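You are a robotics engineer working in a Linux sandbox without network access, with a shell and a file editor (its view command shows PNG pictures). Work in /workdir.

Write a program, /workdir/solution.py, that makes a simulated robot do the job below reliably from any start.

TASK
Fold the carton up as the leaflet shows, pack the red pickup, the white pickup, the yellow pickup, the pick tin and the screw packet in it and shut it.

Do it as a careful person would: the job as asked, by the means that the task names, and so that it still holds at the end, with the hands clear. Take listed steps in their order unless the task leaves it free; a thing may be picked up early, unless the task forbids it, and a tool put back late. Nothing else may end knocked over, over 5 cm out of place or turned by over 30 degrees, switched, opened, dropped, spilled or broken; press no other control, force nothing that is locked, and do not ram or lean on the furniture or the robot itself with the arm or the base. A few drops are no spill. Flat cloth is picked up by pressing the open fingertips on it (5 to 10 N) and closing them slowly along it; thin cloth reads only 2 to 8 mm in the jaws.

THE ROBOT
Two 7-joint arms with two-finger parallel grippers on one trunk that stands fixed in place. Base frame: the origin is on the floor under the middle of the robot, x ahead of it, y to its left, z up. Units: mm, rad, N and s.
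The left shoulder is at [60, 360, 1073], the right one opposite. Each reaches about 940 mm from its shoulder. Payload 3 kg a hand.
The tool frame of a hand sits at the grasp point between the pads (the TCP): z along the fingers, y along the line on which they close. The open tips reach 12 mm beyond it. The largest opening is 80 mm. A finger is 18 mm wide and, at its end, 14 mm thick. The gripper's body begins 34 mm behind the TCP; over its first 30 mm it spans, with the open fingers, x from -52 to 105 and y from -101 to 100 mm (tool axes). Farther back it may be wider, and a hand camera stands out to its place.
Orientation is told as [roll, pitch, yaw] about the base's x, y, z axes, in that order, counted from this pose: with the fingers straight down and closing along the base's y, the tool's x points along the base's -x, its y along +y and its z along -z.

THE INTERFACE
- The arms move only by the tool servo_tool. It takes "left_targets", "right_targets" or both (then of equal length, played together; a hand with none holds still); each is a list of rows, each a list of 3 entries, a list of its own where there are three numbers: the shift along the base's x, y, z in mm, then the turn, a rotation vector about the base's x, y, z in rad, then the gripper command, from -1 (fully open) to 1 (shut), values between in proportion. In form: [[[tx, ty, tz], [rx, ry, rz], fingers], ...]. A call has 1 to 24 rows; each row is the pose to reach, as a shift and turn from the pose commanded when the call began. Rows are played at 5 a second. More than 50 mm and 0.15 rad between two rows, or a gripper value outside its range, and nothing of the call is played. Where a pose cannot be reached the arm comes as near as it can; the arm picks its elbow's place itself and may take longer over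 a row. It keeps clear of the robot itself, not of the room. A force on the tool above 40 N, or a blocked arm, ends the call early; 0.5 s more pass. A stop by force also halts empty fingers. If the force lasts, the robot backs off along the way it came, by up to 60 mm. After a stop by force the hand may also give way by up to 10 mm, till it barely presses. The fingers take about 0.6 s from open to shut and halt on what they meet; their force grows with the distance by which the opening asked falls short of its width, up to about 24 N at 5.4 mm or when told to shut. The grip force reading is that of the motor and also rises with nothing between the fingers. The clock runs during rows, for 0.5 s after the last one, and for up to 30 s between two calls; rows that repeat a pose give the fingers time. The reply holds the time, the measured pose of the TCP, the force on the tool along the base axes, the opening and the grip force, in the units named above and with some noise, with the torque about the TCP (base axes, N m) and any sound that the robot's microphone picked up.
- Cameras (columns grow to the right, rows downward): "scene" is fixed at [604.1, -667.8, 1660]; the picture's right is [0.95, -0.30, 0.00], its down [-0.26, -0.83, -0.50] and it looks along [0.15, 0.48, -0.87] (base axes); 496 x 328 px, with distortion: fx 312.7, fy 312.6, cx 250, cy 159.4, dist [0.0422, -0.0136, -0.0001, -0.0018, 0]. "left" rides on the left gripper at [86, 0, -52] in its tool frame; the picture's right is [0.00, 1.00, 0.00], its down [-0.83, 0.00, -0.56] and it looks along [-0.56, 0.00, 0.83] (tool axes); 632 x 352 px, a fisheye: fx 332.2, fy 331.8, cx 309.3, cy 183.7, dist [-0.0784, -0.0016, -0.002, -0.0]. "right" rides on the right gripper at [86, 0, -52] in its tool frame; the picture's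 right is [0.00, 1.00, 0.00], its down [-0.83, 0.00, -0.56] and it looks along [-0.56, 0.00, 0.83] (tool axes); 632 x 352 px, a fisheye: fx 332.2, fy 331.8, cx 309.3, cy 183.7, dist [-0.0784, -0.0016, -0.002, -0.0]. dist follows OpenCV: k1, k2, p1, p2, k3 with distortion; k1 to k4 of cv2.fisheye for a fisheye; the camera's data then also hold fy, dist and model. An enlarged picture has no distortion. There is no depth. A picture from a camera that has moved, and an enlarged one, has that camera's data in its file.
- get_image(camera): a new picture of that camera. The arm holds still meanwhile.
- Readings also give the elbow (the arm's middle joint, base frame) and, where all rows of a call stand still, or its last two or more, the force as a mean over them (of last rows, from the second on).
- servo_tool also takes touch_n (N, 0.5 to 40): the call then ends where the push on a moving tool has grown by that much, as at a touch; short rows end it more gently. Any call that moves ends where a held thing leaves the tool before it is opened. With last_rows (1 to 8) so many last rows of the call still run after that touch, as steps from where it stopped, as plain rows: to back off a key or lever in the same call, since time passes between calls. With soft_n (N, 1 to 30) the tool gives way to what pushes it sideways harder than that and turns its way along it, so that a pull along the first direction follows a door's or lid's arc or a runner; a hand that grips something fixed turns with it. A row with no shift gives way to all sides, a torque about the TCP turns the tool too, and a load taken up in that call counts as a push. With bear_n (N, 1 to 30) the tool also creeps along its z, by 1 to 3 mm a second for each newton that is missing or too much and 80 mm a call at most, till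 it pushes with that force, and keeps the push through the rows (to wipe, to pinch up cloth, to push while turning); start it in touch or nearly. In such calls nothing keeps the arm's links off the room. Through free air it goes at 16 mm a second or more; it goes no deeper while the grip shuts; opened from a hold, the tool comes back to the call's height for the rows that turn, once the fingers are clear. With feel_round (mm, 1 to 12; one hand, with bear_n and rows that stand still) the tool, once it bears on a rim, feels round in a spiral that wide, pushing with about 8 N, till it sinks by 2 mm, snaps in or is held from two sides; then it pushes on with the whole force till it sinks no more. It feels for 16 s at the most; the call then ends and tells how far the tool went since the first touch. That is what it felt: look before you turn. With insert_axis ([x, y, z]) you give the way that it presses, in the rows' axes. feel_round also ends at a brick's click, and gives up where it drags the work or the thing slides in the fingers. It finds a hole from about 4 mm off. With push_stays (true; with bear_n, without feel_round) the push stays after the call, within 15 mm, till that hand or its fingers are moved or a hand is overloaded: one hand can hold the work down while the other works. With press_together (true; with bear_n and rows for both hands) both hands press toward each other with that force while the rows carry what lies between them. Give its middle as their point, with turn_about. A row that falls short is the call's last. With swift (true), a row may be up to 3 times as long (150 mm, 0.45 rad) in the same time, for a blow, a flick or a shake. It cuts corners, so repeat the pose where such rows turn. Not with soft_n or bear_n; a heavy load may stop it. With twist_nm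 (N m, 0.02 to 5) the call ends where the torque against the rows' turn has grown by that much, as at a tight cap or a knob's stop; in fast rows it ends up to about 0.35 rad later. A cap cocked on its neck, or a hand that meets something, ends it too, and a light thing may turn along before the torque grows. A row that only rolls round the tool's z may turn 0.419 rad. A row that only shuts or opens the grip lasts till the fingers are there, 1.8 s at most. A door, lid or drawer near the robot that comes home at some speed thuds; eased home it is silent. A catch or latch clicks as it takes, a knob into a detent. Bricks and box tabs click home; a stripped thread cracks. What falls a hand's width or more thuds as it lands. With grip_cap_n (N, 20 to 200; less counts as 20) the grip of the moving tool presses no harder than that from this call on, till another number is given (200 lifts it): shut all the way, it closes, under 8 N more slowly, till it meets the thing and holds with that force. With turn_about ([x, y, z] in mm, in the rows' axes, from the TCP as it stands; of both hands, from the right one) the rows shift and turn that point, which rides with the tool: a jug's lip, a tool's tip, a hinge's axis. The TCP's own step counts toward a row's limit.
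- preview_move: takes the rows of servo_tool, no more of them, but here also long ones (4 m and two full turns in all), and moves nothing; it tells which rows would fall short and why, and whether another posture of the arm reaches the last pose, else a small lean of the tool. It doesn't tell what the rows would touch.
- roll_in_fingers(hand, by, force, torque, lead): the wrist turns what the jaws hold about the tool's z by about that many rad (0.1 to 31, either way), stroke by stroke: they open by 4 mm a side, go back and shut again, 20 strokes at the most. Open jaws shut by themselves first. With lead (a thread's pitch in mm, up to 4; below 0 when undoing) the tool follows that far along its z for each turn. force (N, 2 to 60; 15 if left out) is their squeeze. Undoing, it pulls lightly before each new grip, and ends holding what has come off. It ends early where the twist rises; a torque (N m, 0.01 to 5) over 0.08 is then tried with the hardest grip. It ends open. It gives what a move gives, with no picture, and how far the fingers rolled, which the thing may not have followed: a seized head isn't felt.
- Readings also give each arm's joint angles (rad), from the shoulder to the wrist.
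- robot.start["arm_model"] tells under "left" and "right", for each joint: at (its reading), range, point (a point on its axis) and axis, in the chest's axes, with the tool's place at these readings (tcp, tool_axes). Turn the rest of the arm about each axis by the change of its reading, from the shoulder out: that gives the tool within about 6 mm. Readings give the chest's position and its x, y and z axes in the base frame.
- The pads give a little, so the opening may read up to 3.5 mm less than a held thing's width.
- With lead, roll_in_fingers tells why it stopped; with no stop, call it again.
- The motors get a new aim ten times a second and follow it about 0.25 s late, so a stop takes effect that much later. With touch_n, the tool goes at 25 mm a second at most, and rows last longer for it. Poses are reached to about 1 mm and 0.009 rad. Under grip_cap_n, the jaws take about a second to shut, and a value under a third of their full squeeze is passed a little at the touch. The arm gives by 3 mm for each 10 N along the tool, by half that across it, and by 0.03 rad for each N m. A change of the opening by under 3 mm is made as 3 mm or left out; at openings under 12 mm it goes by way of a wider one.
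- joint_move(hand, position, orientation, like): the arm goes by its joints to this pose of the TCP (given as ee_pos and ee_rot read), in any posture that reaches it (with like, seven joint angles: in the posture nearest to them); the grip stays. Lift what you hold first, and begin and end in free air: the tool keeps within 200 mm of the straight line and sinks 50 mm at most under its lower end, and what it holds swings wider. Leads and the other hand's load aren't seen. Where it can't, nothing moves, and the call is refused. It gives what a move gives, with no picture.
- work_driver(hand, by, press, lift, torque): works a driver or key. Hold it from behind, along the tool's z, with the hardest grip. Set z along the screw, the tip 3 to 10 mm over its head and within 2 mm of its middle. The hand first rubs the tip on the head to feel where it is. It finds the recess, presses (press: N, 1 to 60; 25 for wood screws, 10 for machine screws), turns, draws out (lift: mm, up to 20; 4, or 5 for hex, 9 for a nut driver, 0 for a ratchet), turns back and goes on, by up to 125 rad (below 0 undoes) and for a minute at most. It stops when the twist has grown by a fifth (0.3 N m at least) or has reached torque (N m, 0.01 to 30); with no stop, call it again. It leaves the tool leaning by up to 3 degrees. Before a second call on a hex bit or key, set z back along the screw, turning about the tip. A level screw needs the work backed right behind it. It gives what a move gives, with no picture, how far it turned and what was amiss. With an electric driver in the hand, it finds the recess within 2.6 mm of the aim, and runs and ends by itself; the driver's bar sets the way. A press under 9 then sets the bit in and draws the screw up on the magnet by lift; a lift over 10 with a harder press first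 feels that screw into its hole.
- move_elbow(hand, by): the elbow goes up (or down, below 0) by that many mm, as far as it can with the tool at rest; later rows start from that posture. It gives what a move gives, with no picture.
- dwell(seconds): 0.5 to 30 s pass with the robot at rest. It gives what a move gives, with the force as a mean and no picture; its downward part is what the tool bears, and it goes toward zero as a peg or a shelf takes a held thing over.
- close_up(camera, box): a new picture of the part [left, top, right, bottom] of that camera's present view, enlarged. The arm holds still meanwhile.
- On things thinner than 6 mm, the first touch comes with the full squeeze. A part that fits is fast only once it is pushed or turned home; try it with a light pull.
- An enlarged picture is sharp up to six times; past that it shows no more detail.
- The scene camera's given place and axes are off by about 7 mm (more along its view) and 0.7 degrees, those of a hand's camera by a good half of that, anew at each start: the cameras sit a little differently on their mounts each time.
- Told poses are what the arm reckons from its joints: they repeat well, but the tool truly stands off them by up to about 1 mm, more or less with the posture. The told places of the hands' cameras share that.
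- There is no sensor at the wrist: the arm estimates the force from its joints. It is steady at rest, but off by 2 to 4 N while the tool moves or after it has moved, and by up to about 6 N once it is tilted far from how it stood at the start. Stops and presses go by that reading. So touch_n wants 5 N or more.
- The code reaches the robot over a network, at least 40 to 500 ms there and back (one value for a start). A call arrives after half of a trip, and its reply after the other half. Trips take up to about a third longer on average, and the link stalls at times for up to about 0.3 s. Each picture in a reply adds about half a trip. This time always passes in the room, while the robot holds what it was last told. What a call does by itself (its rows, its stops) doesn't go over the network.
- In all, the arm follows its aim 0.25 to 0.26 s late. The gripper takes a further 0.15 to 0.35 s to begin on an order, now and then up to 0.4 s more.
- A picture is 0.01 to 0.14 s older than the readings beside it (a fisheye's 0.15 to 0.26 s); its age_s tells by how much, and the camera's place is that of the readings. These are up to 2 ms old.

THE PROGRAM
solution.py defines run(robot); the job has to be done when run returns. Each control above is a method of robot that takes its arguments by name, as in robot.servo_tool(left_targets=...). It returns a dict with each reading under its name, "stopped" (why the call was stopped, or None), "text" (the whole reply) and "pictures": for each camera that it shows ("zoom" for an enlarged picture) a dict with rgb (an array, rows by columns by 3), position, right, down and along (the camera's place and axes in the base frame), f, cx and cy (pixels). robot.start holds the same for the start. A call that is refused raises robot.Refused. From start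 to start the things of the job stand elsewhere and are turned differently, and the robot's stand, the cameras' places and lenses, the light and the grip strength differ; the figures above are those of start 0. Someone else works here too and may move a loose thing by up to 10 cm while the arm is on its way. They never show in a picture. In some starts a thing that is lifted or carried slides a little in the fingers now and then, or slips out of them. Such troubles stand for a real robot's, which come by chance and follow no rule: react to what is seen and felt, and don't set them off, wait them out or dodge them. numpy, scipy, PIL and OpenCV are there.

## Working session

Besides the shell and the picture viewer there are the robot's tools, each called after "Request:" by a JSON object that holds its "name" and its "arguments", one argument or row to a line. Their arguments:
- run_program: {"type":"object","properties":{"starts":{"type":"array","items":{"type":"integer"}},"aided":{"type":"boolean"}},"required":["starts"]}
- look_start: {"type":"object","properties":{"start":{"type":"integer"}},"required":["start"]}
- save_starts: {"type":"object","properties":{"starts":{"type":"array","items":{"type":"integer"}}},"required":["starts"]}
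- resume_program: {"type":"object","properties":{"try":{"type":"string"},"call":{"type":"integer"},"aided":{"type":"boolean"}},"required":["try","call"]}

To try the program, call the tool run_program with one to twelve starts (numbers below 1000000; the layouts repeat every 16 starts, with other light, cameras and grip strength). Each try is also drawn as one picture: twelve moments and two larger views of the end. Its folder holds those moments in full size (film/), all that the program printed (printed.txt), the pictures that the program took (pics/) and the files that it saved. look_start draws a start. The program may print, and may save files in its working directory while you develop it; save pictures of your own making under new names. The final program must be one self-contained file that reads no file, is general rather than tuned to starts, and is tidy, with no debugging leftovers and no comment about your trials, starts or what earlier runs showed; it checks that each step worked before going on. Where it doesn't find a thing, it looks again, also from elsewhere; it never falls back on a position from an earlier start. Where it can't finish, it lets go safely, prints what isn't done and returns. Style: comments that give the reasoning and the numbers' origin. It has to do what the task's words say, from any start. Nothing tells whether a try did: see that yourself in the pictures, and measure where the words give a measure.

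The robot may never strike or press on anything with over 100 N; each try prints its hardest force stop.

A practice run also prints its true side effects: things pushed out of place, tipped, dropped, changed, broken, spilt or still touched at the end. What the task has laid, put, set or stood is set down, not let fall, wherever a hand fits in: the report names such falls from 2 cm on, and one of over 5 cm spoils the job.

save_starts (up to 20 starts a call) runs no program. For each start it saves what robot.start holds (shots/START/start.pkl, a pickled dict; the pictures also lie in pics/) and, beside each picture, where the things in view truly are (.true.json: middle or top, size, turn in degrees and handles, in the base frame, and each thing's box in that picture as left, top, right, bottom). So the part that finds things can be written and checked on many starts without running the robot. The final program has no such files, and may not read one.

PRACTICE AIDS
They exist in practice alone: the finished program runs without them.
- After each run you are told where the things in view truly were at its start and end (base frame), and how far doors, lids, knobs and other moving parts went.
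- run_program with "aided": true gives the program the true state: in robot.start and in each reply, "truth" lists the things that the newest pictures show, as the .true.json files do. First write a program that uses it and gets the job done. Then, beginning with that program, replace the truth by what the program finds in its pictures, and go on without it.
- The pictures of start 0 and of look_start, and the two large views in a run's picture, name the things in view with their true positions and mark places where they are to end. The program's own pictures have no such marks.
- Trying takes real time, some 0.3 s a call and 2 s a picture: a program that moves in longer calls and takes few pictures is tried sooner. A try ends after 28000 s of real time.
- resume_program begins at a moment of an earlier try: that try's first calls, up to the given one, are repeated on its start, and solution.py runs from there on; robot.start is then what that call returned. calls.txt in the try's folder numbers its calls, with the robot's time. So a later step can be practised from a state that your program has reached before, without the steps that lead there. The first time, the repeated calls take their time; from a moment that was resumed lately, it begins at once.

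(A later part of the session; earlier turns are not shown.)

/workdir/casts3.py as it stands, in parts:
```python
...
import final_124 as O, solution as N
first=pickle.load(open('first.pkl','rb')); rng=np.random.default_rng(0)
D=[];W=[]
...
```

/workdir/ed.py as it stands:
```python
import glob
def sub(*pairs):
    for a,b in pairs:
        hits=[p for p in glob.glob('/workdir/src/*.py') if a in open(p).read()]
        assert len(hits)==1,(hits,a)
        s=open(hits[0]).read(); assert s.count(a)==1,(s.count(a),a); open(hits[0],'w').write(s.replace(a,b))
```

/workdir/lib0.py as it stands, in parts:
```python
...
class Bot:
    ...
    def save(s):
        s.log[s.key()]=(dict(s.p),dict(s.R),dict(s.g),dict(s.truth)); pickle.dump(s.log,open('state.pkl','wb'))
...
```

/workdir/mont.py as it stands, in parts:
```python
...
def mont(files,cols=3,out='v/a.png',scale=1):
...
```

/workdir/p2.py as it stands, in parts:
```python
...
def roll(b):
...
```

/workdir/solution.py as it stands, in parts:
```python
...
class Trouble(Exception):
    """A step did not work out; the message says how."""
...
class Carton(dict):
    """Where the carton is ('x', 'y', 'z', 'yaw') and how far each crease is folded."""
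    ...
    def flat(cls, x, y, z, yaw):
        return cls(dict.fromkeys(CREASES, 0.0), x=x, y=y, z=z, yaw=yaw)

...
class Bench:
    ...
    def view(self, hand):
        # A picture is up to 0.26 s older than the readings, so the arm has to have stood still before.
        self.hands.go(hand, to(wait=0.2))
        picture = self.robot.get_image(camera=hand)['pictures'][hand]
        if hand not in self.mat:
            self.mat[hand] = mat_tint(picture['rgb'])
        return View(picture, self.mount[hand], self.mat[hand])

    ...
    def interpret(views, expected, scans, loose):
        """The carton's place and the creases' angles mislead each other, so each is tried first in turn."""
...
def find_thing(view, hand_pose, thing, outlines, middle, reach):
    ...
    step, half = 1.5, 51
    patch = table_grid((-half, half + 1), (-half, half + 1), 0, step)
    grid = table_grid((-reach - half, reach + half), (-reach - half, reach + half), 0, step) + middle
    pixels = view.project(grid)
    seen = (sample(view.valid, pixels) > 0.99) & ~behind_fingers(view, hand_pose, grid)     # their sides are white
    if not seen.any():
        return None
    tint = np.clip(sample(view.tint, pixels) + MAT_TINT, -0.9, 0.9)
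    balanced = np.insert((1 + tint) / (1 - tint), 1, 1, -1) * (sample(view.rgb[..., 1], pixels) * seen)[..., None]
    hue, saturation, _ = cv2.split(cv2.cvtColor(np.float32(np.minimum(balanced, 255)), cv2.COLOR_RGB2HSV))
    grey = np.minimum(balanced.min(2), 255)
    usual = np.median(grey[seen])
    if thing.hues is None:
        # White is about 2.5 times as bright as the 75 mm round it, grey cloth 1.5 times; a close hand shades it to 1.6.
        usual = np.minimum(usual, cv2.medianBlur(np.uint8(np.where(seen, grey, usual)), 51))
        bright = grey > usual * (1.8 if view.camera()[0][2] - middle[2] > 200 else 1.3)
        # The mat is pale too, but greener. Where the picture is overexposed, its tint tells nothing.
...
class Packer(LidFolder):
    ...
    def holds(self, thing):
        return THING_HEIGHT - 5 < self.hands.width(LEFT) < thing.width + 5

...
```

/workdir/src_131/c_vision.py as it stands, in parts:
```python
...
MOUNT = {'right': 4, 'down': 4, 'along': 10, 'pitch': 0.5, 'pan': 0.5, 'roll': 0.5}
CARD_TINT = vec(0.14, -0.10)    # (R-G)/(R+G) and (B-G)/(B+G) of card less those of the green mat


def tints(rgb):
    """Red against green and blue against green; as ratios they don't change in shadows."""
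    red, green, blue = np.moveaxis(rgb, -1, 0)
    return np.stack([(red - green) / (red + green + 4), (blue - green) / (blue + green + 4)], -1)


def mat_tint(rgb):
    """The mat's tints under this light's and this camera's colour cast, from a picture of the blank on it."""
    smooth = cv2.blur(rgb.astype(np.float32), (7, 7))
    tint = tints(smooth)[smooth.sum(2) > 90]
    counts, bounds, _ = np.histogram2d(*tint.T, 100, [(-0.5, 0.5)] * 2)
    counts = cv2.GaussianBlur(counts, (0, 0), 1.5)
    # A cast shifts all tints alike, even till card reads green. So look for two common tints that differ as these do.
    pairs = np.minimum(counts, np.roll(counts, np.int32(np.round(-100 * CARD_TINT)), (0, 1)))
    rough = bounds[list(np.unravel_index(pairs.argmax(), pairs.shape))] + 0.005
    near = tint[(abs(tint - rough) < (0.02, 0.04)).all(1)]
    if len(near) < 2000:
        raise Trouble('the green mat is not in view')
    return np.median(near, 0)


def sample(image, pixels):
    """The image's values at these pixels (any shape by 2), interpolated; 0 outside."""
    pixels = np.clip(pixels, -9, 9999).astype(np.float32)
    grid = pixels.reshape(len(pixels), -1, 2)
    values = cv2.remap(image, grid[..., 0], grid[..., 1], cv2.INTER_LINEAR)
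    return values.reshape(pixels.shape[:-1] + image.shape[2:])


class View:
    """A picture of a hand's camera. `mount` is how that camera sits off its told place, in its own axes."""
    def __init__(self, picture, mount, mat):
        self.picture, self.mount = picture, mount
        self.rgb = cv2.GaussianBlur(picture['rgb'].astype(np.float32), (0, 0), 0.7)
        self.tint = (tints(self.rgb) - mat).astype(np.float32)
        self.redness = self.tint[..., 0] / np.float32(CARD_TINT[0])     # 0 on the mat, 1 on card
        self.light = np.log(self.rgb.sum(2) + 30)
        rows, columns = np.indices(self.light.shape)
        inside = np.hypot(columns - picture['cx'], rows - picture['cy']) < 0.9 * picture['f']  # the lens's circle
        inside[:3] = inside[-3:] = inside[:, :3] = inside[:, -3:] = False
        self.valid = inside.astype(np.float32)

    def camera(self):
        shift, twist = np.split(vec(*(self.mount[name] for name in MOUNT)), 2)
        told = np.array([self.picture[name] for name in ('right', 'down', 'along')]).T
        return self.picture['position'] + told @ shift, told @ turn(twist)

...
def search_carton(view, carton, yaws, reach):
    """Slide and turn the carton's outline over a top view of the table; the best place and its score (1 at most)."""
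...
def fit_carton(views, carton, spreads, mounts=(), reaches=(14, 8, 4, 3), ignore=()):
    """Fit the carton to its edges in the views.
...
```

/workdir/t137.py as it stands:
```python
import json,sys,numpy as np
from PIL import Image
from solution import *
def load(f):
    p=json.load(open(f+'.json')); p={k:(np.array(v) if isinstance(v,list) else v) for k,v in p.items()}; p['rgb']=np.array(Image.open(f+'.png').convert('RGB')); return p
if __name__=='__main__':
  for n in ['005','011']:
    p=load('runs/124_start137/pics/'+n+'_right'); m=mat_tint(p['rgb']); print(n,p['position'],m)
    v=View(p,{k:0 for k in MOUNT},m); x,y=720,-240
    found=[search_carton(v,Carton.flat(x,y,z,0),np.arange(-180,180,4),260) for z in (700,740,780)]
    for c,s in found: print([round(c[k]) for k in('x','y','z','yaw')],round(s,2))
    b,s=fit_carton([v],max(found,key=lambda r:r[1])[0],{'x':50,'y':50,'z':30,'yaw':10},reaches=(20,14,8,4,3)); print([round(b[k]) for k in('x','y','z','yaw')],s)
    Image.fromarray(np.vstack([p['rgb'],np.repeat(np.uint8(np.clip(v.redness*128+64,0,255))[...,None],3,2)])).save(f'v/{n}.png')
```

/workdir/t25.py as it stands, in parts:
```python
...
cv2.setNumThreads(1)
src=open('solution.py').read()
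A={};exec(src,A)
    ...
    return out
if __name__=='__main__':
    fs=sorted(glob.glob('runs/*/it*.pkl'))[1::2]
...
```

View /workdir/v/a.png

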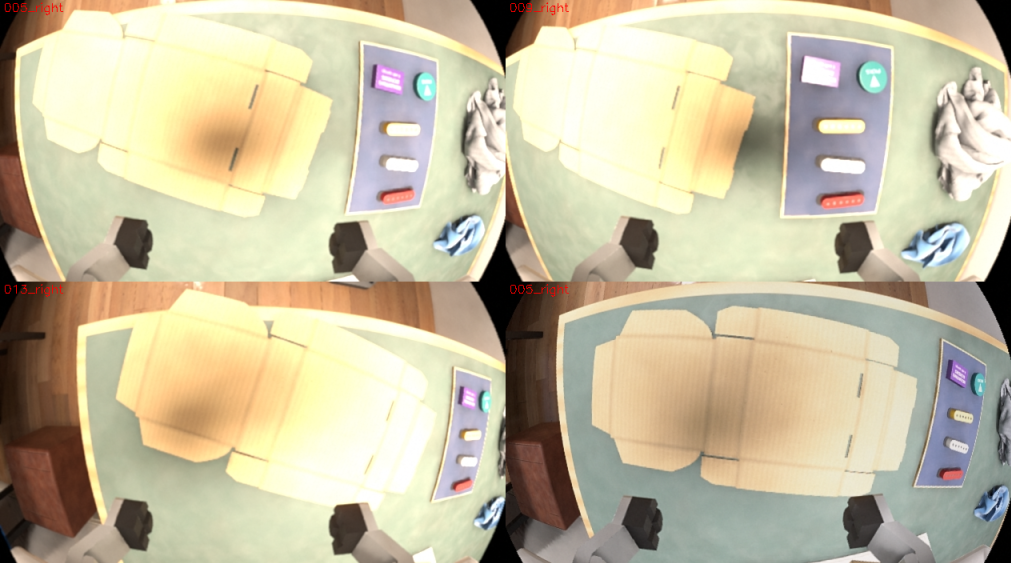

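```bash
cd /workdir && python3 - <<'E'
from ed import sub
s=open('src/c_vision.py').read()
a=s.index('def mat_tint'); b=s.index('def sample')
s=s[:a]+'''def colour_of(tint):
    """The inverse of tints(), with green as 1."""
    return np.insert((1 + tint) / (1 - tint), 1, 1, -1)


def mat_tint(rgb):
    """The mat's tints under this light's and this camera's colour cast, from a picture of the blank on it."""
    smooth = cv2.blur(rgb.astype(np.float32), (7, 7))
    clipped = smooth[..., 0] > CLIPPED
    tint = tints(smooth)[(smooth.sum(2) > 90) & ~clipped]
    counts, bounds, _ = np.histogram2d(*tint.T, 100, [(-0.5, 0.5)] * 2)
    counts = cv2.boxFilter(counts, -1, (5, 5), normalize=False)
    # A cast shifts all tints alike, even till card reads green. So look for two common tints that differ as these do.
    card_counts = np.roll(counts, np.int32(np.round(-100 * CARD_TINT)), (0, 1)) + clipped.sum()
    mat = bounds[list(np.unravel_index((counts * card_counts).argmax(), counts.shape))] + 0.005
    for _ in range(2):
        near = tint[(abs(tint - mat) < (0.02, 0.04)).all(1)]
        if len(near) < 2000:
            raise Trouble('the green mat is not in view')
        mat = np.median(near, 0)
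    return mat


def unclipped(rgb, mat):
    """The picture with overexposed card restored: its red clips first and then its green, while its blue still holds."""
    card = colour_of(mat + CARD_TINT)
    lost = (rgb > CLIPPED) & (rgb[..., :1] > CLIPPED) & (rgb[..., 2:] < CLIPPED)
    return np.maximum(rgb, lost * rgb[..., 2:] * card / card[2]).astype(np.float32)


'''+s[b:]
open('src/c_vision.py','w').write(s)
sub(("of card less those of the green mat\n","of card less those of the green mat\nCLIPPED = 248                   # 255 less a picture's grain\n"),
("""        self.redness = self.tint[..., 0] / np.float32(CARD_TINT[0])     # 0 on the mat, 1 on card
        self.light = np.log(self.rgb.sum(2) + 30)
""","""        restored = cv2.GaussianBlur(unclipped(picture['rgb'], mat), (0, 0), 0.7)
        self.redness = np.float32((tints(restored)[..., 0] - mat[0]) / CARD_TINT[0])    # 0 on the mat, 1 on card
        self.light = np.log(restored.sum(2) + 30)
"""),
("np.insert((1 + tint) / (1 - tint), 1, 1, -1) * (sample(view.rgb","colour_of(tint) * (sample(view.rgb"))
E
./fin; cat > t271.py <<'E'
import glob,pickle,numpy as np
from t137 import *
import final_131 as O
import solution as N
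for n in ['005','009','013']:
    p=load('runs/131_start271/pics/'+n+'_right'); m=mat_tint(p['rgb'])
    v=View(p,{k:0 for k in MOUNT},m); x,y=p['position'][:2]+(64,0)
    found=[search_carton(v,Carton.flat(x,y,z,0),np.arange(-180,180,4),260) for z in (700,740,780)]
    b,s=fit_carton([v],max(found,key=lambda r:r[1])[0],{'x':50,'y':50,'z':30,'yaw':10},reaches=(20,14,8,4,3)); print(n,m.round(3),[round(b[k]) for k in('x','y','z','yaw')],round(s,2))
    Image.fromarray(np.repeat(np.uint8(np.clip(v.redness*128+64,0,255))[...,None],3,2)).save(f'v/{n}.png')
first=pickle.load(open('first.pkl','rb')); rng=np.random.default_rng(0); D=[];W=[]
for (s,h),f in sorted(first.items()):
    rgb=np.array(Image.open(f).convert('RGB')); n=N.mat_tint(rgb); D.append(n-O.mat_tint(rgb))
    t=tints(cv2.blur(np.float32(rgb),(7,7))); level=np.median(rgb[...,1][np.linalg.norm(t-n,axis=-1)<.03])
    for k in range(4):
        g=np.exp(rng.uniform(-.25,.25,2)); r=np.clip(rgb*np.array([g[0],1,g[1]])/max(g.max(),1)*rng.uniform(90,225)/level,0,255)
        e=np.tanh(np.arctanh(n)+np.log(g)/2); W.append([abs(M.mat_tint(r)-e).max() for M in(O,N)])
D=np.array(D);W=np.array(W); print(abs(D).max(0).round(4),'wrong old/new',(W>.02).sum(0),len(W))
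E
python3 t271.py; ls runs/*/obs*.pkl | wc -l; python3 -c "
from mont import mont
mont(['v/005.png','v/009.png','v/013.png'],cols=3,scale=.6)"
```

```text
long 220 121
1938 lines
005 [-0.009 -0.083] [698, -322, 739, -18] 0.89
009 [-0.008 -0.083] [696, -321, 740, -18] 0.91
013 [-0.01  -0.084] [701, -321, 740, -18] 0.79
2986Traceback (most recent call last):
  File "/workdir/t271.py", line 17, in <module>
    e=np.tanh(np.arctanh(n)+np.log(g)/2); W.append([abs(M.mat_tint(r)-e).max() for M in(O,N)])
                                                        ~~~~~~~~~~^^^
  File "/workdir/final_131.py", line 206, in mat_tint
    raise Trouble('the green mat is not in view')
final_131.Trouble: the green mat is not in view
```

View /workdir/v/a.png

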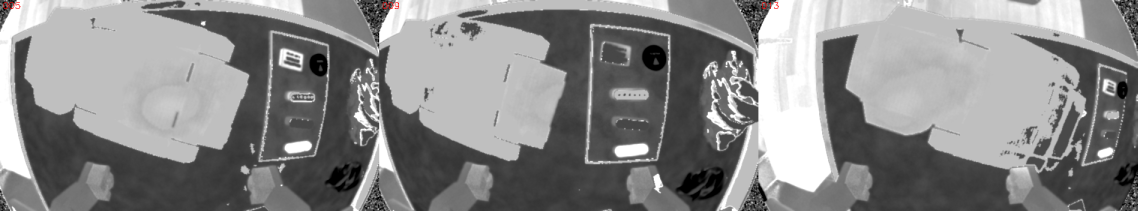

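```bash
cd /workdir && python3 - <<'E'
from ed import sub
sub(('"""The picture with overexposed card restored: its red clips first and then its green, while its blue still holds."""','"""The picture with overexposed card restored: its red clips first, then its green, while its blue still holds."""'))
s=open('t271.py').read().replace("W.append([abs(M.mat_tint(r)-e).max() for M in(O,N)])","W.append([abs(mt(M,r)-e).max() for M in(O,N)])").replace("first=pickle","def mt(M,r):\n    try: return M.mat_tint(r)\n    except M.Trouble: return 9\nfirst=pickle")
open('t271.py','w').write(s)
E
./fin; python3 t271.py | tail -1; cat > t26.py <<'E'
import glob,pickle,numpy as np,cv2,sys
from multiprocessing import Pool
cv2.setNumThreads(1)
src=open('solution.py').read(); V={}
for n,s in(('old',open('final_131.py').read()),('new',src),('new2',src.replace(" & (rgb[..., 2:] < CLIPPED)",""))):
    V[n]={}; exec(s,V[n])
def job(f):
    try: d=pickle.load(open(f,'rb'))
    except Exception: return []
    t=d['true']; out=[]
    if not t or len(d['pics'])!=1: return out
    p=d['pics'][0]; rgb=p['rgb'].astype(np.float32); N=V['new']
    k=np.linalg.norm(N['tints'](cv2.blur(rgb,(7,7)))-d['mat'],axis=-1)<.03
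    if k.sum()<500: return out
    if max(abs(d['got'][k]-t[k]) for k in 'xy')>12: return out
    for e in(0,215):
        q=p if not e else dict(p,rgb=np.uint8(np.clip(rgb*e/np.median(rgb[...,1][k]),0,255)))
        for n,N in V.items():
            c,s=N['Bench'].interpret([N['View'](q,d['mount'],d['mat'])],N['Carton'](d['prior']),dict(d['scans']),d['loose'])
            g=d['got']
            out.append((e,n,np.hypot(c['x']-t['x'],c['y']-t['y']),max([abs(c[k]-t[k]) for k in d['scans']] or [0]),s,np.hypot(c['x']-g['x'],c['y']-g['y']),f))
    return out
if __name__=='__main__':
    fs=[f for f in sorted(glob.glob('runs/*/obs*.pkl')) if int(f[5:8])>=95]; fs=fs[::max(len(fs)//230,1)]
    with Pool(2) as p: R=sum(p.map(job,fs),[])
    pickle.dump(R,open('t26.pkl','wb'))
    for e in(0,215):
        for n in V:
            A=np.array([r[2:6] for r in R if r[:2]==(e,n)])
            print(e,n,len(A),'pos',np.percentile(A[:,0],[50,90,99]).round(1),'crease>10:',(A[:,1]>10).sum(),'share',np.percentile(A[:,2],[1,10,50]).round(2),'<.4:',(A[:,2]<.4).sum())
E
time timeout 570 python3 t26.py
```

```text
1938 lines
[0.004  0.0045] wrong old/new [6 0] 644
0 old 245 pos [1.4 4.4 7.5] crease>10: 12 share [0.49 0.6  0.8 ] <.4: 0
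0 new 245 pos [1.5 4.3 7.5] crease>10: 12 share [0.49 0.6  0.8 ] <.4: 0
0 new2 245 pos [1.5 4.3 7.5] crease>10: 12 share [0.49 0.6  0.8 ] <.4: 0
215 old 245 pos [ 1.8  5.8 10.3] crease>10: 13 share [0.46 0.57 0.74] <.4: 1
215 new 245 pos [1.4 3.1 6.1] crease>10: 12 share [0.5  0.67 0.83] <.4: 0
215 new2 245 pos [1.4 3.2 6. ] crease>10: 12 share [0.51 0.65 0.83] <.4: 0
real	3m52.918s
user	7m26.446s
sys	0m6.922s
```

```bash
cd /workdir && python3 - <<'E'
from ed import sub
sub((" & (rgb[..., 2:] < CLIPPED)",""),("its red clips first, then its green, while its blue still holds.","its red clips first, then its green; its blue holds longest."))
E
./fin; python3 t271.py | head -3; diff final_131.py solution.py
```

```text
1938 lines
005 [-0.009 -0.083] [698, -322, 739, -18] 0.89
009 [-0.008 -0.083] [696, -321, 740, -18] 0.9
013 [-0.01  -0.084] [701, -321, 740, -18] 0.79
186a187
> CLIPPED = 248                   # 255 less a picture's grain
194a196,200
> def colour_of(tint):
>     """The inverse of tints(), with green as 1."""
>     return np.insert((1 + tint) / (1 - tint), 1, 1, -1)
> 
> 
198c204,205
<     tint = tints(smooth)[smooth.sum(2) > 90]
---
>     clipped = smooth[..., 0] > CLIPPED
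>     tint = tints(smooth)[(smooth.sum(2) > 90) & ~clipped]
200c207
<     counts = cv2.GaussianBlur(counts, (0, 0), 1.5)
---
>     counts = cv2.boxFilter(counts, -1, (5, 5), normalize=False)
202,207c209,223
<     pairs = np.minimum(counts, np.roll(counts, np.int32(np.round(-100 * CARD_TINT)), (0, 1)))
<     rough = bounds[list(np.unravel_index(pairs.argmax(), pairs.shape))] + 0.005
<     near = tint[(abs(tint - rough) < (0.02, 0.04)).all(1)]
<     if len(near) < 2000:
<         raise Trouble('the green mat is not in view')
<     return np.median(near, 0)
---
>     card_counts = np.roll(counts, np.int32(np.round(-100 * CARD_TINT)), (0, 1)) + clipped.sum()
>     mat = bounds[list(np.unravel_index((counts * card_counts).argmax(), counts.shape))] + 0.005
>     for _ in range(2):
>         near = tint[(abs(tint - mat) < (0.02, 0.04)).all(1)]
>         if len(near) < 2000:
>             raise Trouble('the green mat is not in view')
>         mat = np.median(near, 0)
>     return mat
> 
> 
> def unclipped(rgb, mat):
>     """The picture with overexposed card restored: its red clips first, then its green; its blue holds longest."""
>     card = colour_of(mat + CARD_TINT)
>     lost = (rgb > CLIPPED) & (rgb[..., :1] > CLIPPED)
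>     return np.maximum(rgb, lost * rgb[..., 2:] * card / card[2]).astype(np.float32)
225,226c241,243
<         self.redness = self.tint[..., 0] / np.float32(CARD_TINT[0])     # 0 on the mat, 1 on card
<         self.light = np.log(self.rgb.sum(2) + 30)
---
>         restored = cv2.GaussianBlur(unclipped(picture['rgb'], mat), (0, 0), 0.7)
>         self.redness = np.float32((tints(restored)[..., 0] - mat[0]) / CARD_TINT[0])    # 0 on the mat, 1 on card
>         self.light = np.log(restored.sum(2) + 30)
1475c1492
<     balanced = np.insert((1 + tint) / (1 - tint), 1, 1, -1) * (sample(view.rgb[..., 1], pixels) * seen)[..., None]
---
>     balanced = colour_of(tint) * (sample(view.rgb[..., 1], pixels) * seen)[..., None]
```

Request:
{"name": "run_program", "arguments": {
  "starts": [271,283,147,148,149,150,151,152,153,154,155,156]
}}

```text
start 271: the program ran to its end; ended at 1286 s after 571 calls; force stops 0; side effects: none; picture: runs/132_start271/film.png
truly, at the start (base frame, mm): carton middle [699.0, -319.0, 741.0], turned 163.0 degrees; red pickup middle [829.0, 23.0, 758.0], turned -86.0 degrees; carton inside top [699.0, -321.0, 743.0], turned 163.0 degrees; white pickup middle [771.0, 15.0, 758.0], turned -95.0 degrees; yellow pickup middle [713.0, 7.0, 758.0], turned -88.0 degrees; pick tin middle [640.0, 54.0, 757.0], turned -80.0 degrees; screw packet middle [639.0, -26.0, 757.0], turned -96.0 degrees; carton right back ear middle [561.0, -393.0, 741.0], turned to 0.0 degrees (shut 90.0, open 0.0); carton right side middle [593.0, -287.0, 741.0], turned to 0.0 degrees (shut 90.0, open 0.0); carton right lid wing middle [538.0, -500.0, 741.0], turned to 0.0 degrees (shut 90.0, open 0.0); carton back wall middle [667.0, -426.0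, 741.0], turned to -0.0 degrees (shut 90.0, open 0.0); carton right front ear middle [626.0, -179.0, 741.0], turned to -0.0 degrees (shut 90.0, open 0.0); grey t-shirt middle [715.0, 306.0, 781.0], its own corners (two of the hem, then the upper outer ends) [[579.0, 350.0, 742.0], [715.0, 324.0, 741.0], [629.0, 229.0, 743.0], [645.0, 385.0, 741.0]], the middle of its top edge [854.0, 297.0, 749.0], 13% lying open; carton lid middle [635.0, -527.0, 741.0], turned to -0.0 degrees (shut 90.0, open 0.0); carton front wall middle [732.0, -213.0, 741.0], turned to -0.0 degrees (shut 90.0, open 0.0); carton wall top middle [740.0, -186.0, 741.0], turned to -0.0 degrees (shut 90.0, open 0.0)
truly, at the end (base frame, mm): carton middle [606.0, -165.0, 741.0], turned -180.0 degrees; red pickup middle [565.0, -134.0, 752.0], turned -89.0 degrees; carton inside top [606.0, -166.0, 743.0], turned -180.0 degrees; white pickup middle [604.0, -133.0, 752.0], turned -90.0 degrees; yellow pickup middle [644.0, -133.0, 752.0], turned -89.0 degrees; pick tin middle [634.0, -208.0, 751.0], turned -40.0 degrees; screw packet middle [566.0, -207.0, 751.0], turned -89.0 degrees; grey t-shirt middle [715.0, 306.0, 781.0], its own corners (two of the hem, then the upper outer ends) [[579.0, 350.0, 742.0], [715.0, 324.0, 741.0], [629.0, 229.0, 743.0], [645.0, 385.0, 741.0]], the middle of its top edge [854.0, 297.0, 749.0], 13% lying open; carton wall top middle [605.0, -81.0, 791.0], turned to 89.4 degrees (shut 90.0, open 0.0); carton front wall middle [605.0, -78.0, 766.0], turned to 89.4 degrees (shut 90.0, open 0.0); packing board middle [724.0, 13.0, 744.0], turned -90.0 degrees; carton inner wall middle [605.0, -85.0, 766.0], turned to 89.7 degrees (shut 90.0, open 0.0); carton right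 back ear middle [548.0, -248.0, 766.0], turned to 90.5 degrees (shut 90.0, open 0.0); carton back wall middle [607.0, -252.0, 766.0], turned to 87.6 degrees (shut 90.0, open 0.0); carton left back ear middle [665.0, -247.0, 765.0], turned to 91.2 degrees (shut 90.0, open 0.0); carton right side middle [519.0, -165.0, 766.0], turned to 89.5 degrees (shut 90.0, open 0.0)
truly, parts that move: carton right back ear turns from 90 (shut) to 0 (open) degrees: 0 at the start, -6.1 to 164.1 on the way, 90.5 at the end; carton right side turns from 90 (shut) to 0 (open) degrees: 0 at the start, 0 to 139.3 on the way, 89.5 at the end; carton right lid wing turns from 90 (shut) to 0 (open) degrees: 0 at the start, -0.4 to 172 on the way, 98.4 at the end; carton back wall turns from 90 (shut) to 0 (open) degrees: -0 at the start, -0.7 to 90.7 on the way, 87.6 at the end; carton right front ear turns from 90 (shut) to 0 (open) degrees: -0 at the start, -5.9 to 125.1 on the way, 89.6 at the end; carton lid turns from 90 (shut) to 0 (open) degrees: -0 at the start, -0.9 to 93 on the way, 93 at the end; carton front wall turns from 90 (shut) to 0 (open) degrees: -0 at the start, -1.3 to 94 on the way, 89.4 at the end; carton wall top turns from 90 (shut) to 0 (open) degrees: -0 at the start, -0.6 to 98.4 on the way, 89.4 at the end
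The carton is folded, packed and shut.

start 283: the program ran to its end; ended at 1195 s after 583 calls; force stops 0; side effects: none; picture: runs/132_start283/film.png
truly, at the start (base frame, mm): carton middle [758.0, -253.0, 741.0], turned 165.0 degrees; red pickup middle [610.0, 125.0, 758.0], turned 77.0 degrees; carton inside top [758.0, -255.0, 743.0], turned 165.0 degrees; white pickup middle [668.0, 116.0, 758.0], turned 68.0 degrees; yellow pickup middle [725.0, 106.0, 758.0], turned 75.0 degrees; pick tin middle [782.0, 40.0, 757.0], turned 83.0 degrees; screw packet middle [806.0, 117.0, 757.0], turned 67.0 degrees; grey t-shirt middle [715.0, 356.0, 781.0], its own corners (two of the hem, then the upper outer ends) [[579.0, 400.0, 742.0], [715.0, 374.0, 741.0], [629.0, 279.0, 743.0], [645.0, 434.0, 741.0]], the middle of its top edge [854.0, 347.0, 749.0], 13% lying open; carton right back ear middle [623.0, -332.0, 741.0], turned to 0.0 degrees (shut 90.0, open 0.0); carton right side middle [650.0, -225.0, 741.0], turned to 0.0 degrees (shut 90.0, open 0.0); carton right lid wing middle [604.0, -441.0, 741.0], turned to 0.0 degrees (shut 90.0, open 0.0); carton right front ear middle [679.0, -116.0, 741.0], turned to -0.0 degrees (shut 90.0, open 0.0); packing board middle [713.0, 104.0, 744.0], turned 73.0 degrees; carton back wall middle [730.0, -361.0, 741.0], turned to -0.0 degrees (shut 90.0, open 0.0); carton lid middle [703.0, -463.0, 741.0], turned to 0.0 degrees (shut 90.0, open 0.0); carton front wall middle [786.0, -145.0, 741.0], turned to -0.0 degrees (shut 90.0, open 0.0)
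truly, at the end (base frame, mm): carton middle [626.0, -128.0, 741.0], turned 179.0 degrees; red pickup middle [583.0, -100.0, 752.0], turned 89.0 degrees; carton inside top [626.0, -130.0, 743.0], turned 179.0 degrees; white pickup middle [623.0, -97.0, 752.0], turned 89.0 degrees; yellow pickup middle [663.0, -100.0, 752.0], turned 89.0 degrees; pick tin middle [652.0, -173.0, 751.0], turned 107.0 degrees; screw packet middle [587.0, -170.0, 751.0], turned 90.0 degrees; grey t-shirt middle [715.0, 356.0, 781.0], its own corners (two of the hem, then the upper outer ends) [[579.0, 400.0, 742.0], [715.0, 374.0, 741.0], [629.0, 279.0, 743.0], [645.0, 434.0, 741.0]], the middle of its top edge [854.0, 347.0, 749.0], 13% lying open; packing board middle [713.0, 104.0, 744.0], turned 73.0 degrees; carton wall top middle [627.0, -45.0, 791.0], turned to 89.7 degrees (shut 90.0, open 0.0); carton front wall middle [627.0, -42.0, 766.0], turned to 89.4 degrees (shut 90.0, open 0.0); carton inner wall middle [627.0, -49.0, 766.0], turned to 89.4 degrees (shut 90.0, open 0.0); carton left front ear middle [684.0, -46.0, 766.0], turned to 89.6 degrees (shut 90.0, open 0.0); carton right side middle [540.0, -127.0, 766.0], turned to 89.8 degrees (shut 90.0, open 0.0); carton right lid wing middle [547.0, -132.0, 769.0], turned to 97.3 degrees (shut 90.0, open 0.0); carton lid middle [626.0, -135.0, 788.0], turned to 93.9 degrees (shut 90.0, open 0.0)
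truly, parts that move: carton right back ear turns from 90 (shut) to 0 (open) degrees: 0 at the start, -8.5 to 163.4 on the way, 89.4 at the end; carton right side turns from 90 (shut) to 0 (open) degrees: 0 at the start, 0 to 140.9 on the way, 89.8 at the end; carton right lid wing turns from 90 (shut) to 0 (open) degrees: 0 at the start, 0 to 170.9 on the way, 97.3 at the end; carton right front ear turns from 90 (shut) to 0 (open) degrees: -0 at the start, -8.3 to 126.2 on the way, 89.6 at the end; carton back wall turns from 90 (shut) to 0 (open) degrees: -0 at the start, -0.3 to 90.7 on the way, 87.6 at the end; carton lid turns from 90 (shut) to 0 (open) degrees: 0 at the start, -3.1 to 93.9 on the way, 93.9 at the end; carton front wall turns from 90 (shut) to 0 (open) degrees: -0 at the start, -0.9 to 94 on the way, 89.4 at the end; carton wall top turns from 90 (shut) to 0 (open) degrees: -0 at the start, -0.6 to 98.5 on the way, 89.7 at the end
Trouble with packing the pick tin: it slipped out of the fingers.
The carton is folded, packed and shut.

start 147: the program ran to its end; ended at 1271 s after 553 calls; force stops 0; side effects: none; picture: runs/132_start147/film.png
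truly, at the start (base frame, mm): carton middle [742.0, -175.0, 741.0], turned 173.0 degrees; red pickup middle [619.0, 231.0, 758.0], turned 77.0 degrees; carton inside top [742.0, -177.0, 743.0], turned 173.0 degrees; white pickup middle [677.0, 221.0, 758.0], turned 68.0 degrees; yellow pickup middle [734.0, 211.0, 758.0], turned 75.0 degrees; pick tin middle [791.0, 145.0, 757.0], turned 83.0 degrees; screw packet middle [815.0, 221.0, 757.0], turned 67.0 degrees; carton right side middle [632.0, -161.0, 741.0], turned to 0.0 degrees (shut 90.0, open 0.0); carton right front ear middle [646.0, -49.0, 741.0], turned to -0.0 degrees (shut 90.0, open 0.0); carton right back ear middle [618.0, -271.0, 741.0], turned to 0.0 degrees (shut 90.0, open 0.0); carton front wall middle [756.0, -64.0, 741.0], turned to -0.0 degrees (shut 90.0, open 0.0); carton wall top middle [760.0, -37.0, 741.0], turned to -0.0 degrees (shut 90.0, open 0.0); carton back wall middle [728.0, -285.0, 741.0], turned to -0.0 degrees (shut 90.0, open 0.0); carton inner wall middle [763.0, -10.0, 741.0], turned to 0.0 degrees (shut 90.0, open 0.0); grey t-shirt middle [715.0, 456.0, 781.0], its own corners (two of the hem, then the upper outer ends) [[579.0, 500.0, 742.0], [715.0, 474.0, 741.0], [629.0, 379.0, 743.0], [645.0, 534.0, 741.0]], the middle of its top edge [854.0, 447.0, 749.0], 13% lying open; carton right lid wing middle [614.0, -381.0, 741.0], turned to 0.0 degrees (shut 90.0, open 0.0)
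truly, at the end (base frame, mm): carton middle [627.0, -130.0, 741.0], turned 179.0 degrees; red pickup middle [582.0, -102.0, 752.0], turned 89.0 degrees; carton inside top [627.0, -132.0, 743.0], turned 179.0 degrees; white pickup middle [623.0, -100.0, 752.0], turned 89.0 degrees; yellow pickup middle [663.0, -104.0, 752.0], turned 89.0 degrees; pick tin middle [652.0, -177.0, 751.0], turned 122.0 degrees; screw packet middle [587.0, -172.0, 751.0], turned 92.0 degrees; packing board middle [722.0, 209.0, 744.0], turned 73.0 degrees; carton wall top middle [628.0, -46.0, 791.0], turned to 90.2 degrees (shut 90.0, open 0.0); carton right front ear middle [570.0, -46.0, 766.0], turned to 89.6 degrees (shut 90.0, open 0.0); carton front wall middle [628.0, -43.0, 766.0], turned to 89.4 degrees (shut 90.0, open 0.0); carton inner wall middle [628.0, -50.0, 766.0], turned to 89.0 degrees (shut 90.0, open 0.0); grey t-shirt middle [715.0, 456.0, 781.0], its own corners (two of the hem, then the upper outer ends) [[579.0, 500.0, 742.0], [715.0, 474.0, 741.0], [629.0, 379.0, 743.0], [645.0, 534.0, 741.0]], the middle of its top edge [854.0, 447.0, 749.0], 13% lying open; carton right side middle [540.0, -129.0, 766.0], turned to 89.6 degrees (shut 90.0, open 0.0); carton right lid wing middle [547.0, -133.0, 770.0], turned to 97.1 degrees (shut 90.0, open 0.0); carton lid middle [627.0, -137.0, 789.0], turned to 93.2 degrees (shut 90.0, open 0.0)
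truly, parts that move: carton right side turns from 90 (shut) to 0 (open) degrees: 0 at the start, 0 to 141 on the way, 89.6 at the end; carton right front ear turns from 90 (shut) to 0 (open) degrees: -0 at the start, -8.5 to 122 on the way, 89.6 at the end; carton right back ear turns from 90 (shut) to 0 (open) degrees: 0 at the start, -8.7 to 164 on the way, 89.4 at the end; carton front wall turns from 90 (shut) to 0 (open) degrees: -0 at the start, -0.4 to 93.5 on the way, 89.4 at the end; carton wall top turns from 90 (shut) to 0 (open) degrees: -0 at the start, -0.6 to 99 on the way, 90.2 at the end; carton back wall turns from 90 (shut) to 0 (open) degrees: -0 at the start, -0.2 to 90.7 on the way, 87.5 at the end; carton inner wall turns from 90 (shut) to 0 (open) degrees: 0 at the start, 0 to 108.3 on the way, 89 at the end; carton right lid wing turns from 90 (shut) to 0 (open) degrees: 0 at the start, 0 to 170.3 on the way, 97.1 at the end
Trouble with packing the yellow pickup: it slipped out of the fingers.
The carton is folded, packed and shut.

start 148: the program ran to its end; ended at 1258 s after 533 calls; force stops 0; side effects: none; picture: runs/132_start148/film.png
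truly, at the start (base frame, mm): carton middle [731.0, -166.0, 741.0], turned -164.0 degrees; red pickup middle [822.0, 235.0, 758.0], turned -70.0 degrees; carton inside top [732.0, -168.0, 743.0], turned -164.0 degrees; white pickup middle [768.0, 211.0, 758.0], turned -79.0 degrees; yellow pickup middle [714.0, 188.0, 758.0], turned -72.0 degrees; pick tin middle [631.0, 212.0, 757.0], turned -64.0 degrees; screw packet middle [652.0, 135.0, 757.0], turned -80.0 degrees; carton right front ear middle [593.0, -89.0, 741.0], turned to -0.0 degrees (shut 90.0, open 0.0); carton right side middle [625.0, -197.0, 741.0], turned to 0.0 degrees (shut 90.0, open 0.0); carton front wall middle [700.0, -59.0, 741.0], turned to -0.0 degrees (shut 90.0, open 0.0); grey t-shirt middle [715.0, 456.0, 781.0], its own corners (two of the hem, then the upper outer ends) [[579.0, 500.0, 742.0], [715.0, 474.0, 741.0], [629.0, 379.0, 743.0], [645.0, 534.0, 741.0]], the middle of its top edge [854.0, 447.0, 749.0], 13% lying open; carton wall top middle [692.0, -32.0, 741.0], turned to -0.0 degrees (shut 90.0, open 0.0); carton right back ear middle [656.0, -303.0, 741.0], turned to 0.0 degrees (shut 90.0, open 0.0); carton inner wall middle [684.0, -6.0, 741.0], turned to 0.0 degrees (shut 90.0, open 0.0); packing board middle [723.0, 197.0, 744.0], turned -74.0 degrees; carton back wall middle [763.0, -273.0, 741.0], turned to -0.0 degrees (shut 90.0, open 0.0)
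truly, at the end (base frame, mm): carton middle [625.0, -127.0, 741.0], turned -179.0 degrees; red pickup middle [585.0, -101.0, 752.0], turned -89.0 degrees; carton inside top [625.0, -129.0, 743.0], turned -179.0 degrees; white pickup middle [626.0, -99.0, 752.0], turned -90.0 degrees; yellow pickup middle [668.0, -100.0, 752.0], turned -89.0 degrees; pick tin middle [656.0, -174.0, 751.0], turned -23.0 degrees; screw packet middle [586.0, -173.0, 751.0], turned -91.0 degrees; packing board middle [723.0, 197.0, 744.0], turned -74.0 degrees; carton wall top middle [624.0, -44.0, 790.0], turned to 92.0 degrees (shut 90.0, open 0.0); carton front wall middle [624.0, -40.0, 766.0], turned to 89.4 degrees (shut 90.0, open 0.0); carton inner wall middle [624.0, -47.0, 766.0], turned to 87.2 degrees (shut 90.0, open 0.0); grey t-shirt middle [715.0, 456.0, 781.0], its own corners (two of the hem, then the upper outer ends) [[579.0, 500.0, 742.0], [715.0, 474.0, 741.0], [629.0, 379.0, 743.0], [645.0, 534.0, 741.0]], the middle of its top edge [854.0, 447.0, 749.0], 13% lying open; carton right side middle [539.0, -128.0, 766.0], turned to 90.8 degrees (shut 90.0, open 0.0); carton right lid wing middle [546.0, -132.0, 771.0], turned to 98.0 degrees (shut 90.0, open 0.0); carton lid middle [625.0, -134.0, 790.0], turned to 93.0 degrees (shut 90.0, open 0.0); carton right back ear middle [568.0, -211.0, 766.0], turned to 90.2 degrees (shut 90.0, open 0.0)
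truly, parts that move: carton right front ear turns from 90 (shut) to 0 (open) degrees: -0 at the start, -6.2 to 124.4 on the way, 89.6 at the end; carton right side turns from 90 (shut) to 0 (open) degrees: 0 at the start, 0 to 139.5 on the way, 90.8 at the end; carton front wall turns from 90 (shut) to 0 (open) degrees: -0 at the start, -0.3 to 94.1 on the way, 89.4 at the end; carton wall top turns from 90 (shut) to 0 (open) degrees: -0 at the start, -0.6 to 98.7 on the way, 92 at the end; carton right back ear turns from 90 (shut) to 0 (open) degrees: 0 at the start, -6.3 to 161 on the way, 90.2 at the end; carton inner wall turns from 90 (shut) to 0 (open) degrees: 0 at the start, 0 to 107.8 on the way, 87.2 at the end; carton back wall turns from 90 (shut) to 0 (open) degrees: -0 at the start, -0.4 to 90.7 on the way, 87.5 at the end; carton left back ear turns from 90 (shut) to 0 (open) degrees: 0 at the start, -16.3 to 163.5 on the way, 90.4 at the end
The carton is folded, packed and shut.

start 149: the program ran to its end; ended at 1349 s after 593 calls; force stops 0; side effects: none; picture: runs/132_start149/film.png
truly, at the start (base frame, mm): carton middle [711.0, -220.0, 741.0], turned 172.0 degrees; red pickup middle [826.0, 85.0, 758.0], turned -105.0 degrees; carton inside top [711.0, -221.0, 743.0], turned 172.0 degrees; white pickup middle [769.0, 97.0, 758.0], turned -114.0 degrees; yellow pickup middle [711.0, 108.0, 758.0], turned -107.0 degrees; pick tin middle [656.0, 176.0, 757.0], turned -99.0 degrees; screw packet middle [630.0, 100.0, 757.0], turned -115.0 degrees; carton right side middle [601.0, -204.0, 741.0], turned to 0.0 degrees (shut 90.0, open 0.0); carton front wall middle [727.0, -110.0, 741.0], turned to -0.0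 degrees (shut 90.0, open 0.0); carton right front ear middle [617.0, -93.0, 741.0], turned to -0.0 degrees (shut 90.0, open 0.0); carton back wall middle [695.0, -330.0, 741.0], turned to -0.0 degrees (shut 90.0, open 0.0); carton wall top middle [731.0, -82.0, 741.0], turned to -0.0 degrees (shut 90.0, open 0.0); carton right back ear middle [585.0, -314.0, 741.0], turned to 0.0 degrees (shut 90.0, open 0.0); carton left side middle [821.0, -235.0, 741.0], turned to 0.0 degrees (shut 90.0, open 0.0); carton inner wall middle [735.0, -55.0, 741.0], turned to 0.0 degrees (shut 90.0, open 0.0); carton left front ear middle [837.0, -124.0, 741.0], turned to -0.0 degrees (shut 90.0, open 0.0)
truly, at the end (base frame, mm): carton middle [626.0, -128.0, 741.0], turned -180.0 degrees; red pickup middle [586.0, -100.0, 752.0], turned -89.0 degrees; carton inside top [626.0, -130.0, 743.0], turned -180.0 degrees; white pickup middle [625.0, -98.0, 752.0], turned -90.0 degrees; yellow pickup middle [665.0, -101.0, 752.0], turned -89.0 degrees; pick tin middle [655.0, -174.0, 751.0], turned -59.0 degrees; screw packet middle [586.0, -170.0, 751.0], turned -89.0 degrees; grey t-shirt middle [715.0, 356.0, 781.0], its own corners (two of the hem, then the upper outer ends) [[579.0, 400.0, 742.0], [715.0, 374.0, 741.0], [629.0, 279.0, 743.0], [645.0, 434.0, 741.0]], the middle of its top edge [854.0, 347.0, 749.0], 13% lying open; carton wall top middle [625.0, -44.0, 791.0], turned to 89.5 degrees (shut 90.0, open 0.0); packing board middle [724.0, 110.0, 744.0], turned -109.0 degrees; carton front wall middle [625.0, -41.0, 766.0], turned to 89.4 degrees (shut 90.0, open 0.0); carton inner wall middle [626.0, -48.0, 766.0], turned to 89.7 degrees (shut 90.0, open 0.0); carton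 right side middle [540.0, -128.0, 766.0], turned to 90.6 degrees (shut 90.0, open 0.0); carton right lid wing middle [547.0, -132.0, 771.0], turned to 97.6 degrees (shut 90.0, open 0.0); carton lid middle [626.0, -135.0, 790.0], turned to 93.1 degrees (shut 90.0, open 0.0); carton right back ear middle [568.0, -212.0, 766.0], turned to 89.5 degrees (shut 90.0, open 0.0)
truly, parts that move: carton right side turns from 90 (shut) to 0 (open) degrees: 0 at the start, 0 to 140.1 on the way, 90.6 at the end; carton front wall turns from 90 (shut) to 0 (open) degrees: -0 at the start, -0.8 to 93.9 on the way, 89.4 at the end; carton right front ear turns from 90 (shut) to 0 (open) degrees: -0 at the start, -6.9 to 128.5 on the way, 89.6 at the end; carton back wall turns from 90 (shut) to 0 (open) degrees: -0 at the start, -0.7 to 90.7 on the way, 87.5 at the end; carton wall top turns from 90 (shut) to 0 (open) degrees: -0 at the start, -0.6 to 98.9 on the way, 89.5 at the end; carton right back ear turns from 90 (shut) to 0 (open) degrees: 0 at the start, -7 to 163.1 on the way, 89.5 at the end; carton left side turns from 90 (shut) to 0 (open) degrees: 0 at the start, -0.1 to 143.7 on the way, 91 at the end; carton inner wall turns from 90 (shut) to 0 (open) degrees: 0 at the start, 0 to 108.5 on the way, 89.7 at the end
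Trouble with packing the white pickup: it is not in the fingers.
Trouble with packing the red pickup: it slipped out of the fingers.
The carton is folded, packed and shut.

start 150: the program ran to its end; ended at 1334 s after 571 calls; force stops 0; side effects: none; picture: runs/132_start150/film.png
truly, at the start (base frame, mm): carton middle [697.0, -190.0, 741.0], turned -150.0 degrees; red pickup middle [822.0, 212.0, 758.0], turned -70.0 degrees; carton inside top [697.0, -192.0, 743.0], turned -150.0 degrees; white pickup middle [769.0, 189.0, 758.0], turned -79.0 degrees; yellow pickup middle [715.0, 166.0, 758.0], turned -72.0 degrees; pick tin middle [631.0, 190.0, 757.0], turned -64.0 degrees; screw packet middle [653.0, 113.0, 757.0], turned -80.0 degrees; carton front wall middle [640.0, -94.0, 741.0], turned to -0.0 degrees (shut 90.0, open 0.0); carton right side middle [601.0, -247.0, 741.0], turned to 0.0 degrees (shut 90.0, open 0.0); carton wall top middle [626.0, -70.0, 741.0], turned to -0.0 degrees (shut 90.0, open 0.0); carton left side middle [792.0, -134.0, 741.0], turned to 0.0 degrees (shut 90.0, open 0.0); carton back wall middle [753.0, -286.0, 741.0], turned to -0.0 degrees (shut 90.0, open 0.0); carton right front ear middle [544.0, -149.0, 741.0], turned to -0.0 degrees (shut 90.0, open 0.0); carton inner wall middle [612.0, -47.0, 741.0], turned to -0.0 degrees (shut 90.0, open 0.0); carton left front ear middle [735.0, -37.0, 741.0], turned to -0.0 degrees (shut 90.0, open 0.0); packing board middle [724.0, 174.0, 744.0], turned -74.0 degrees
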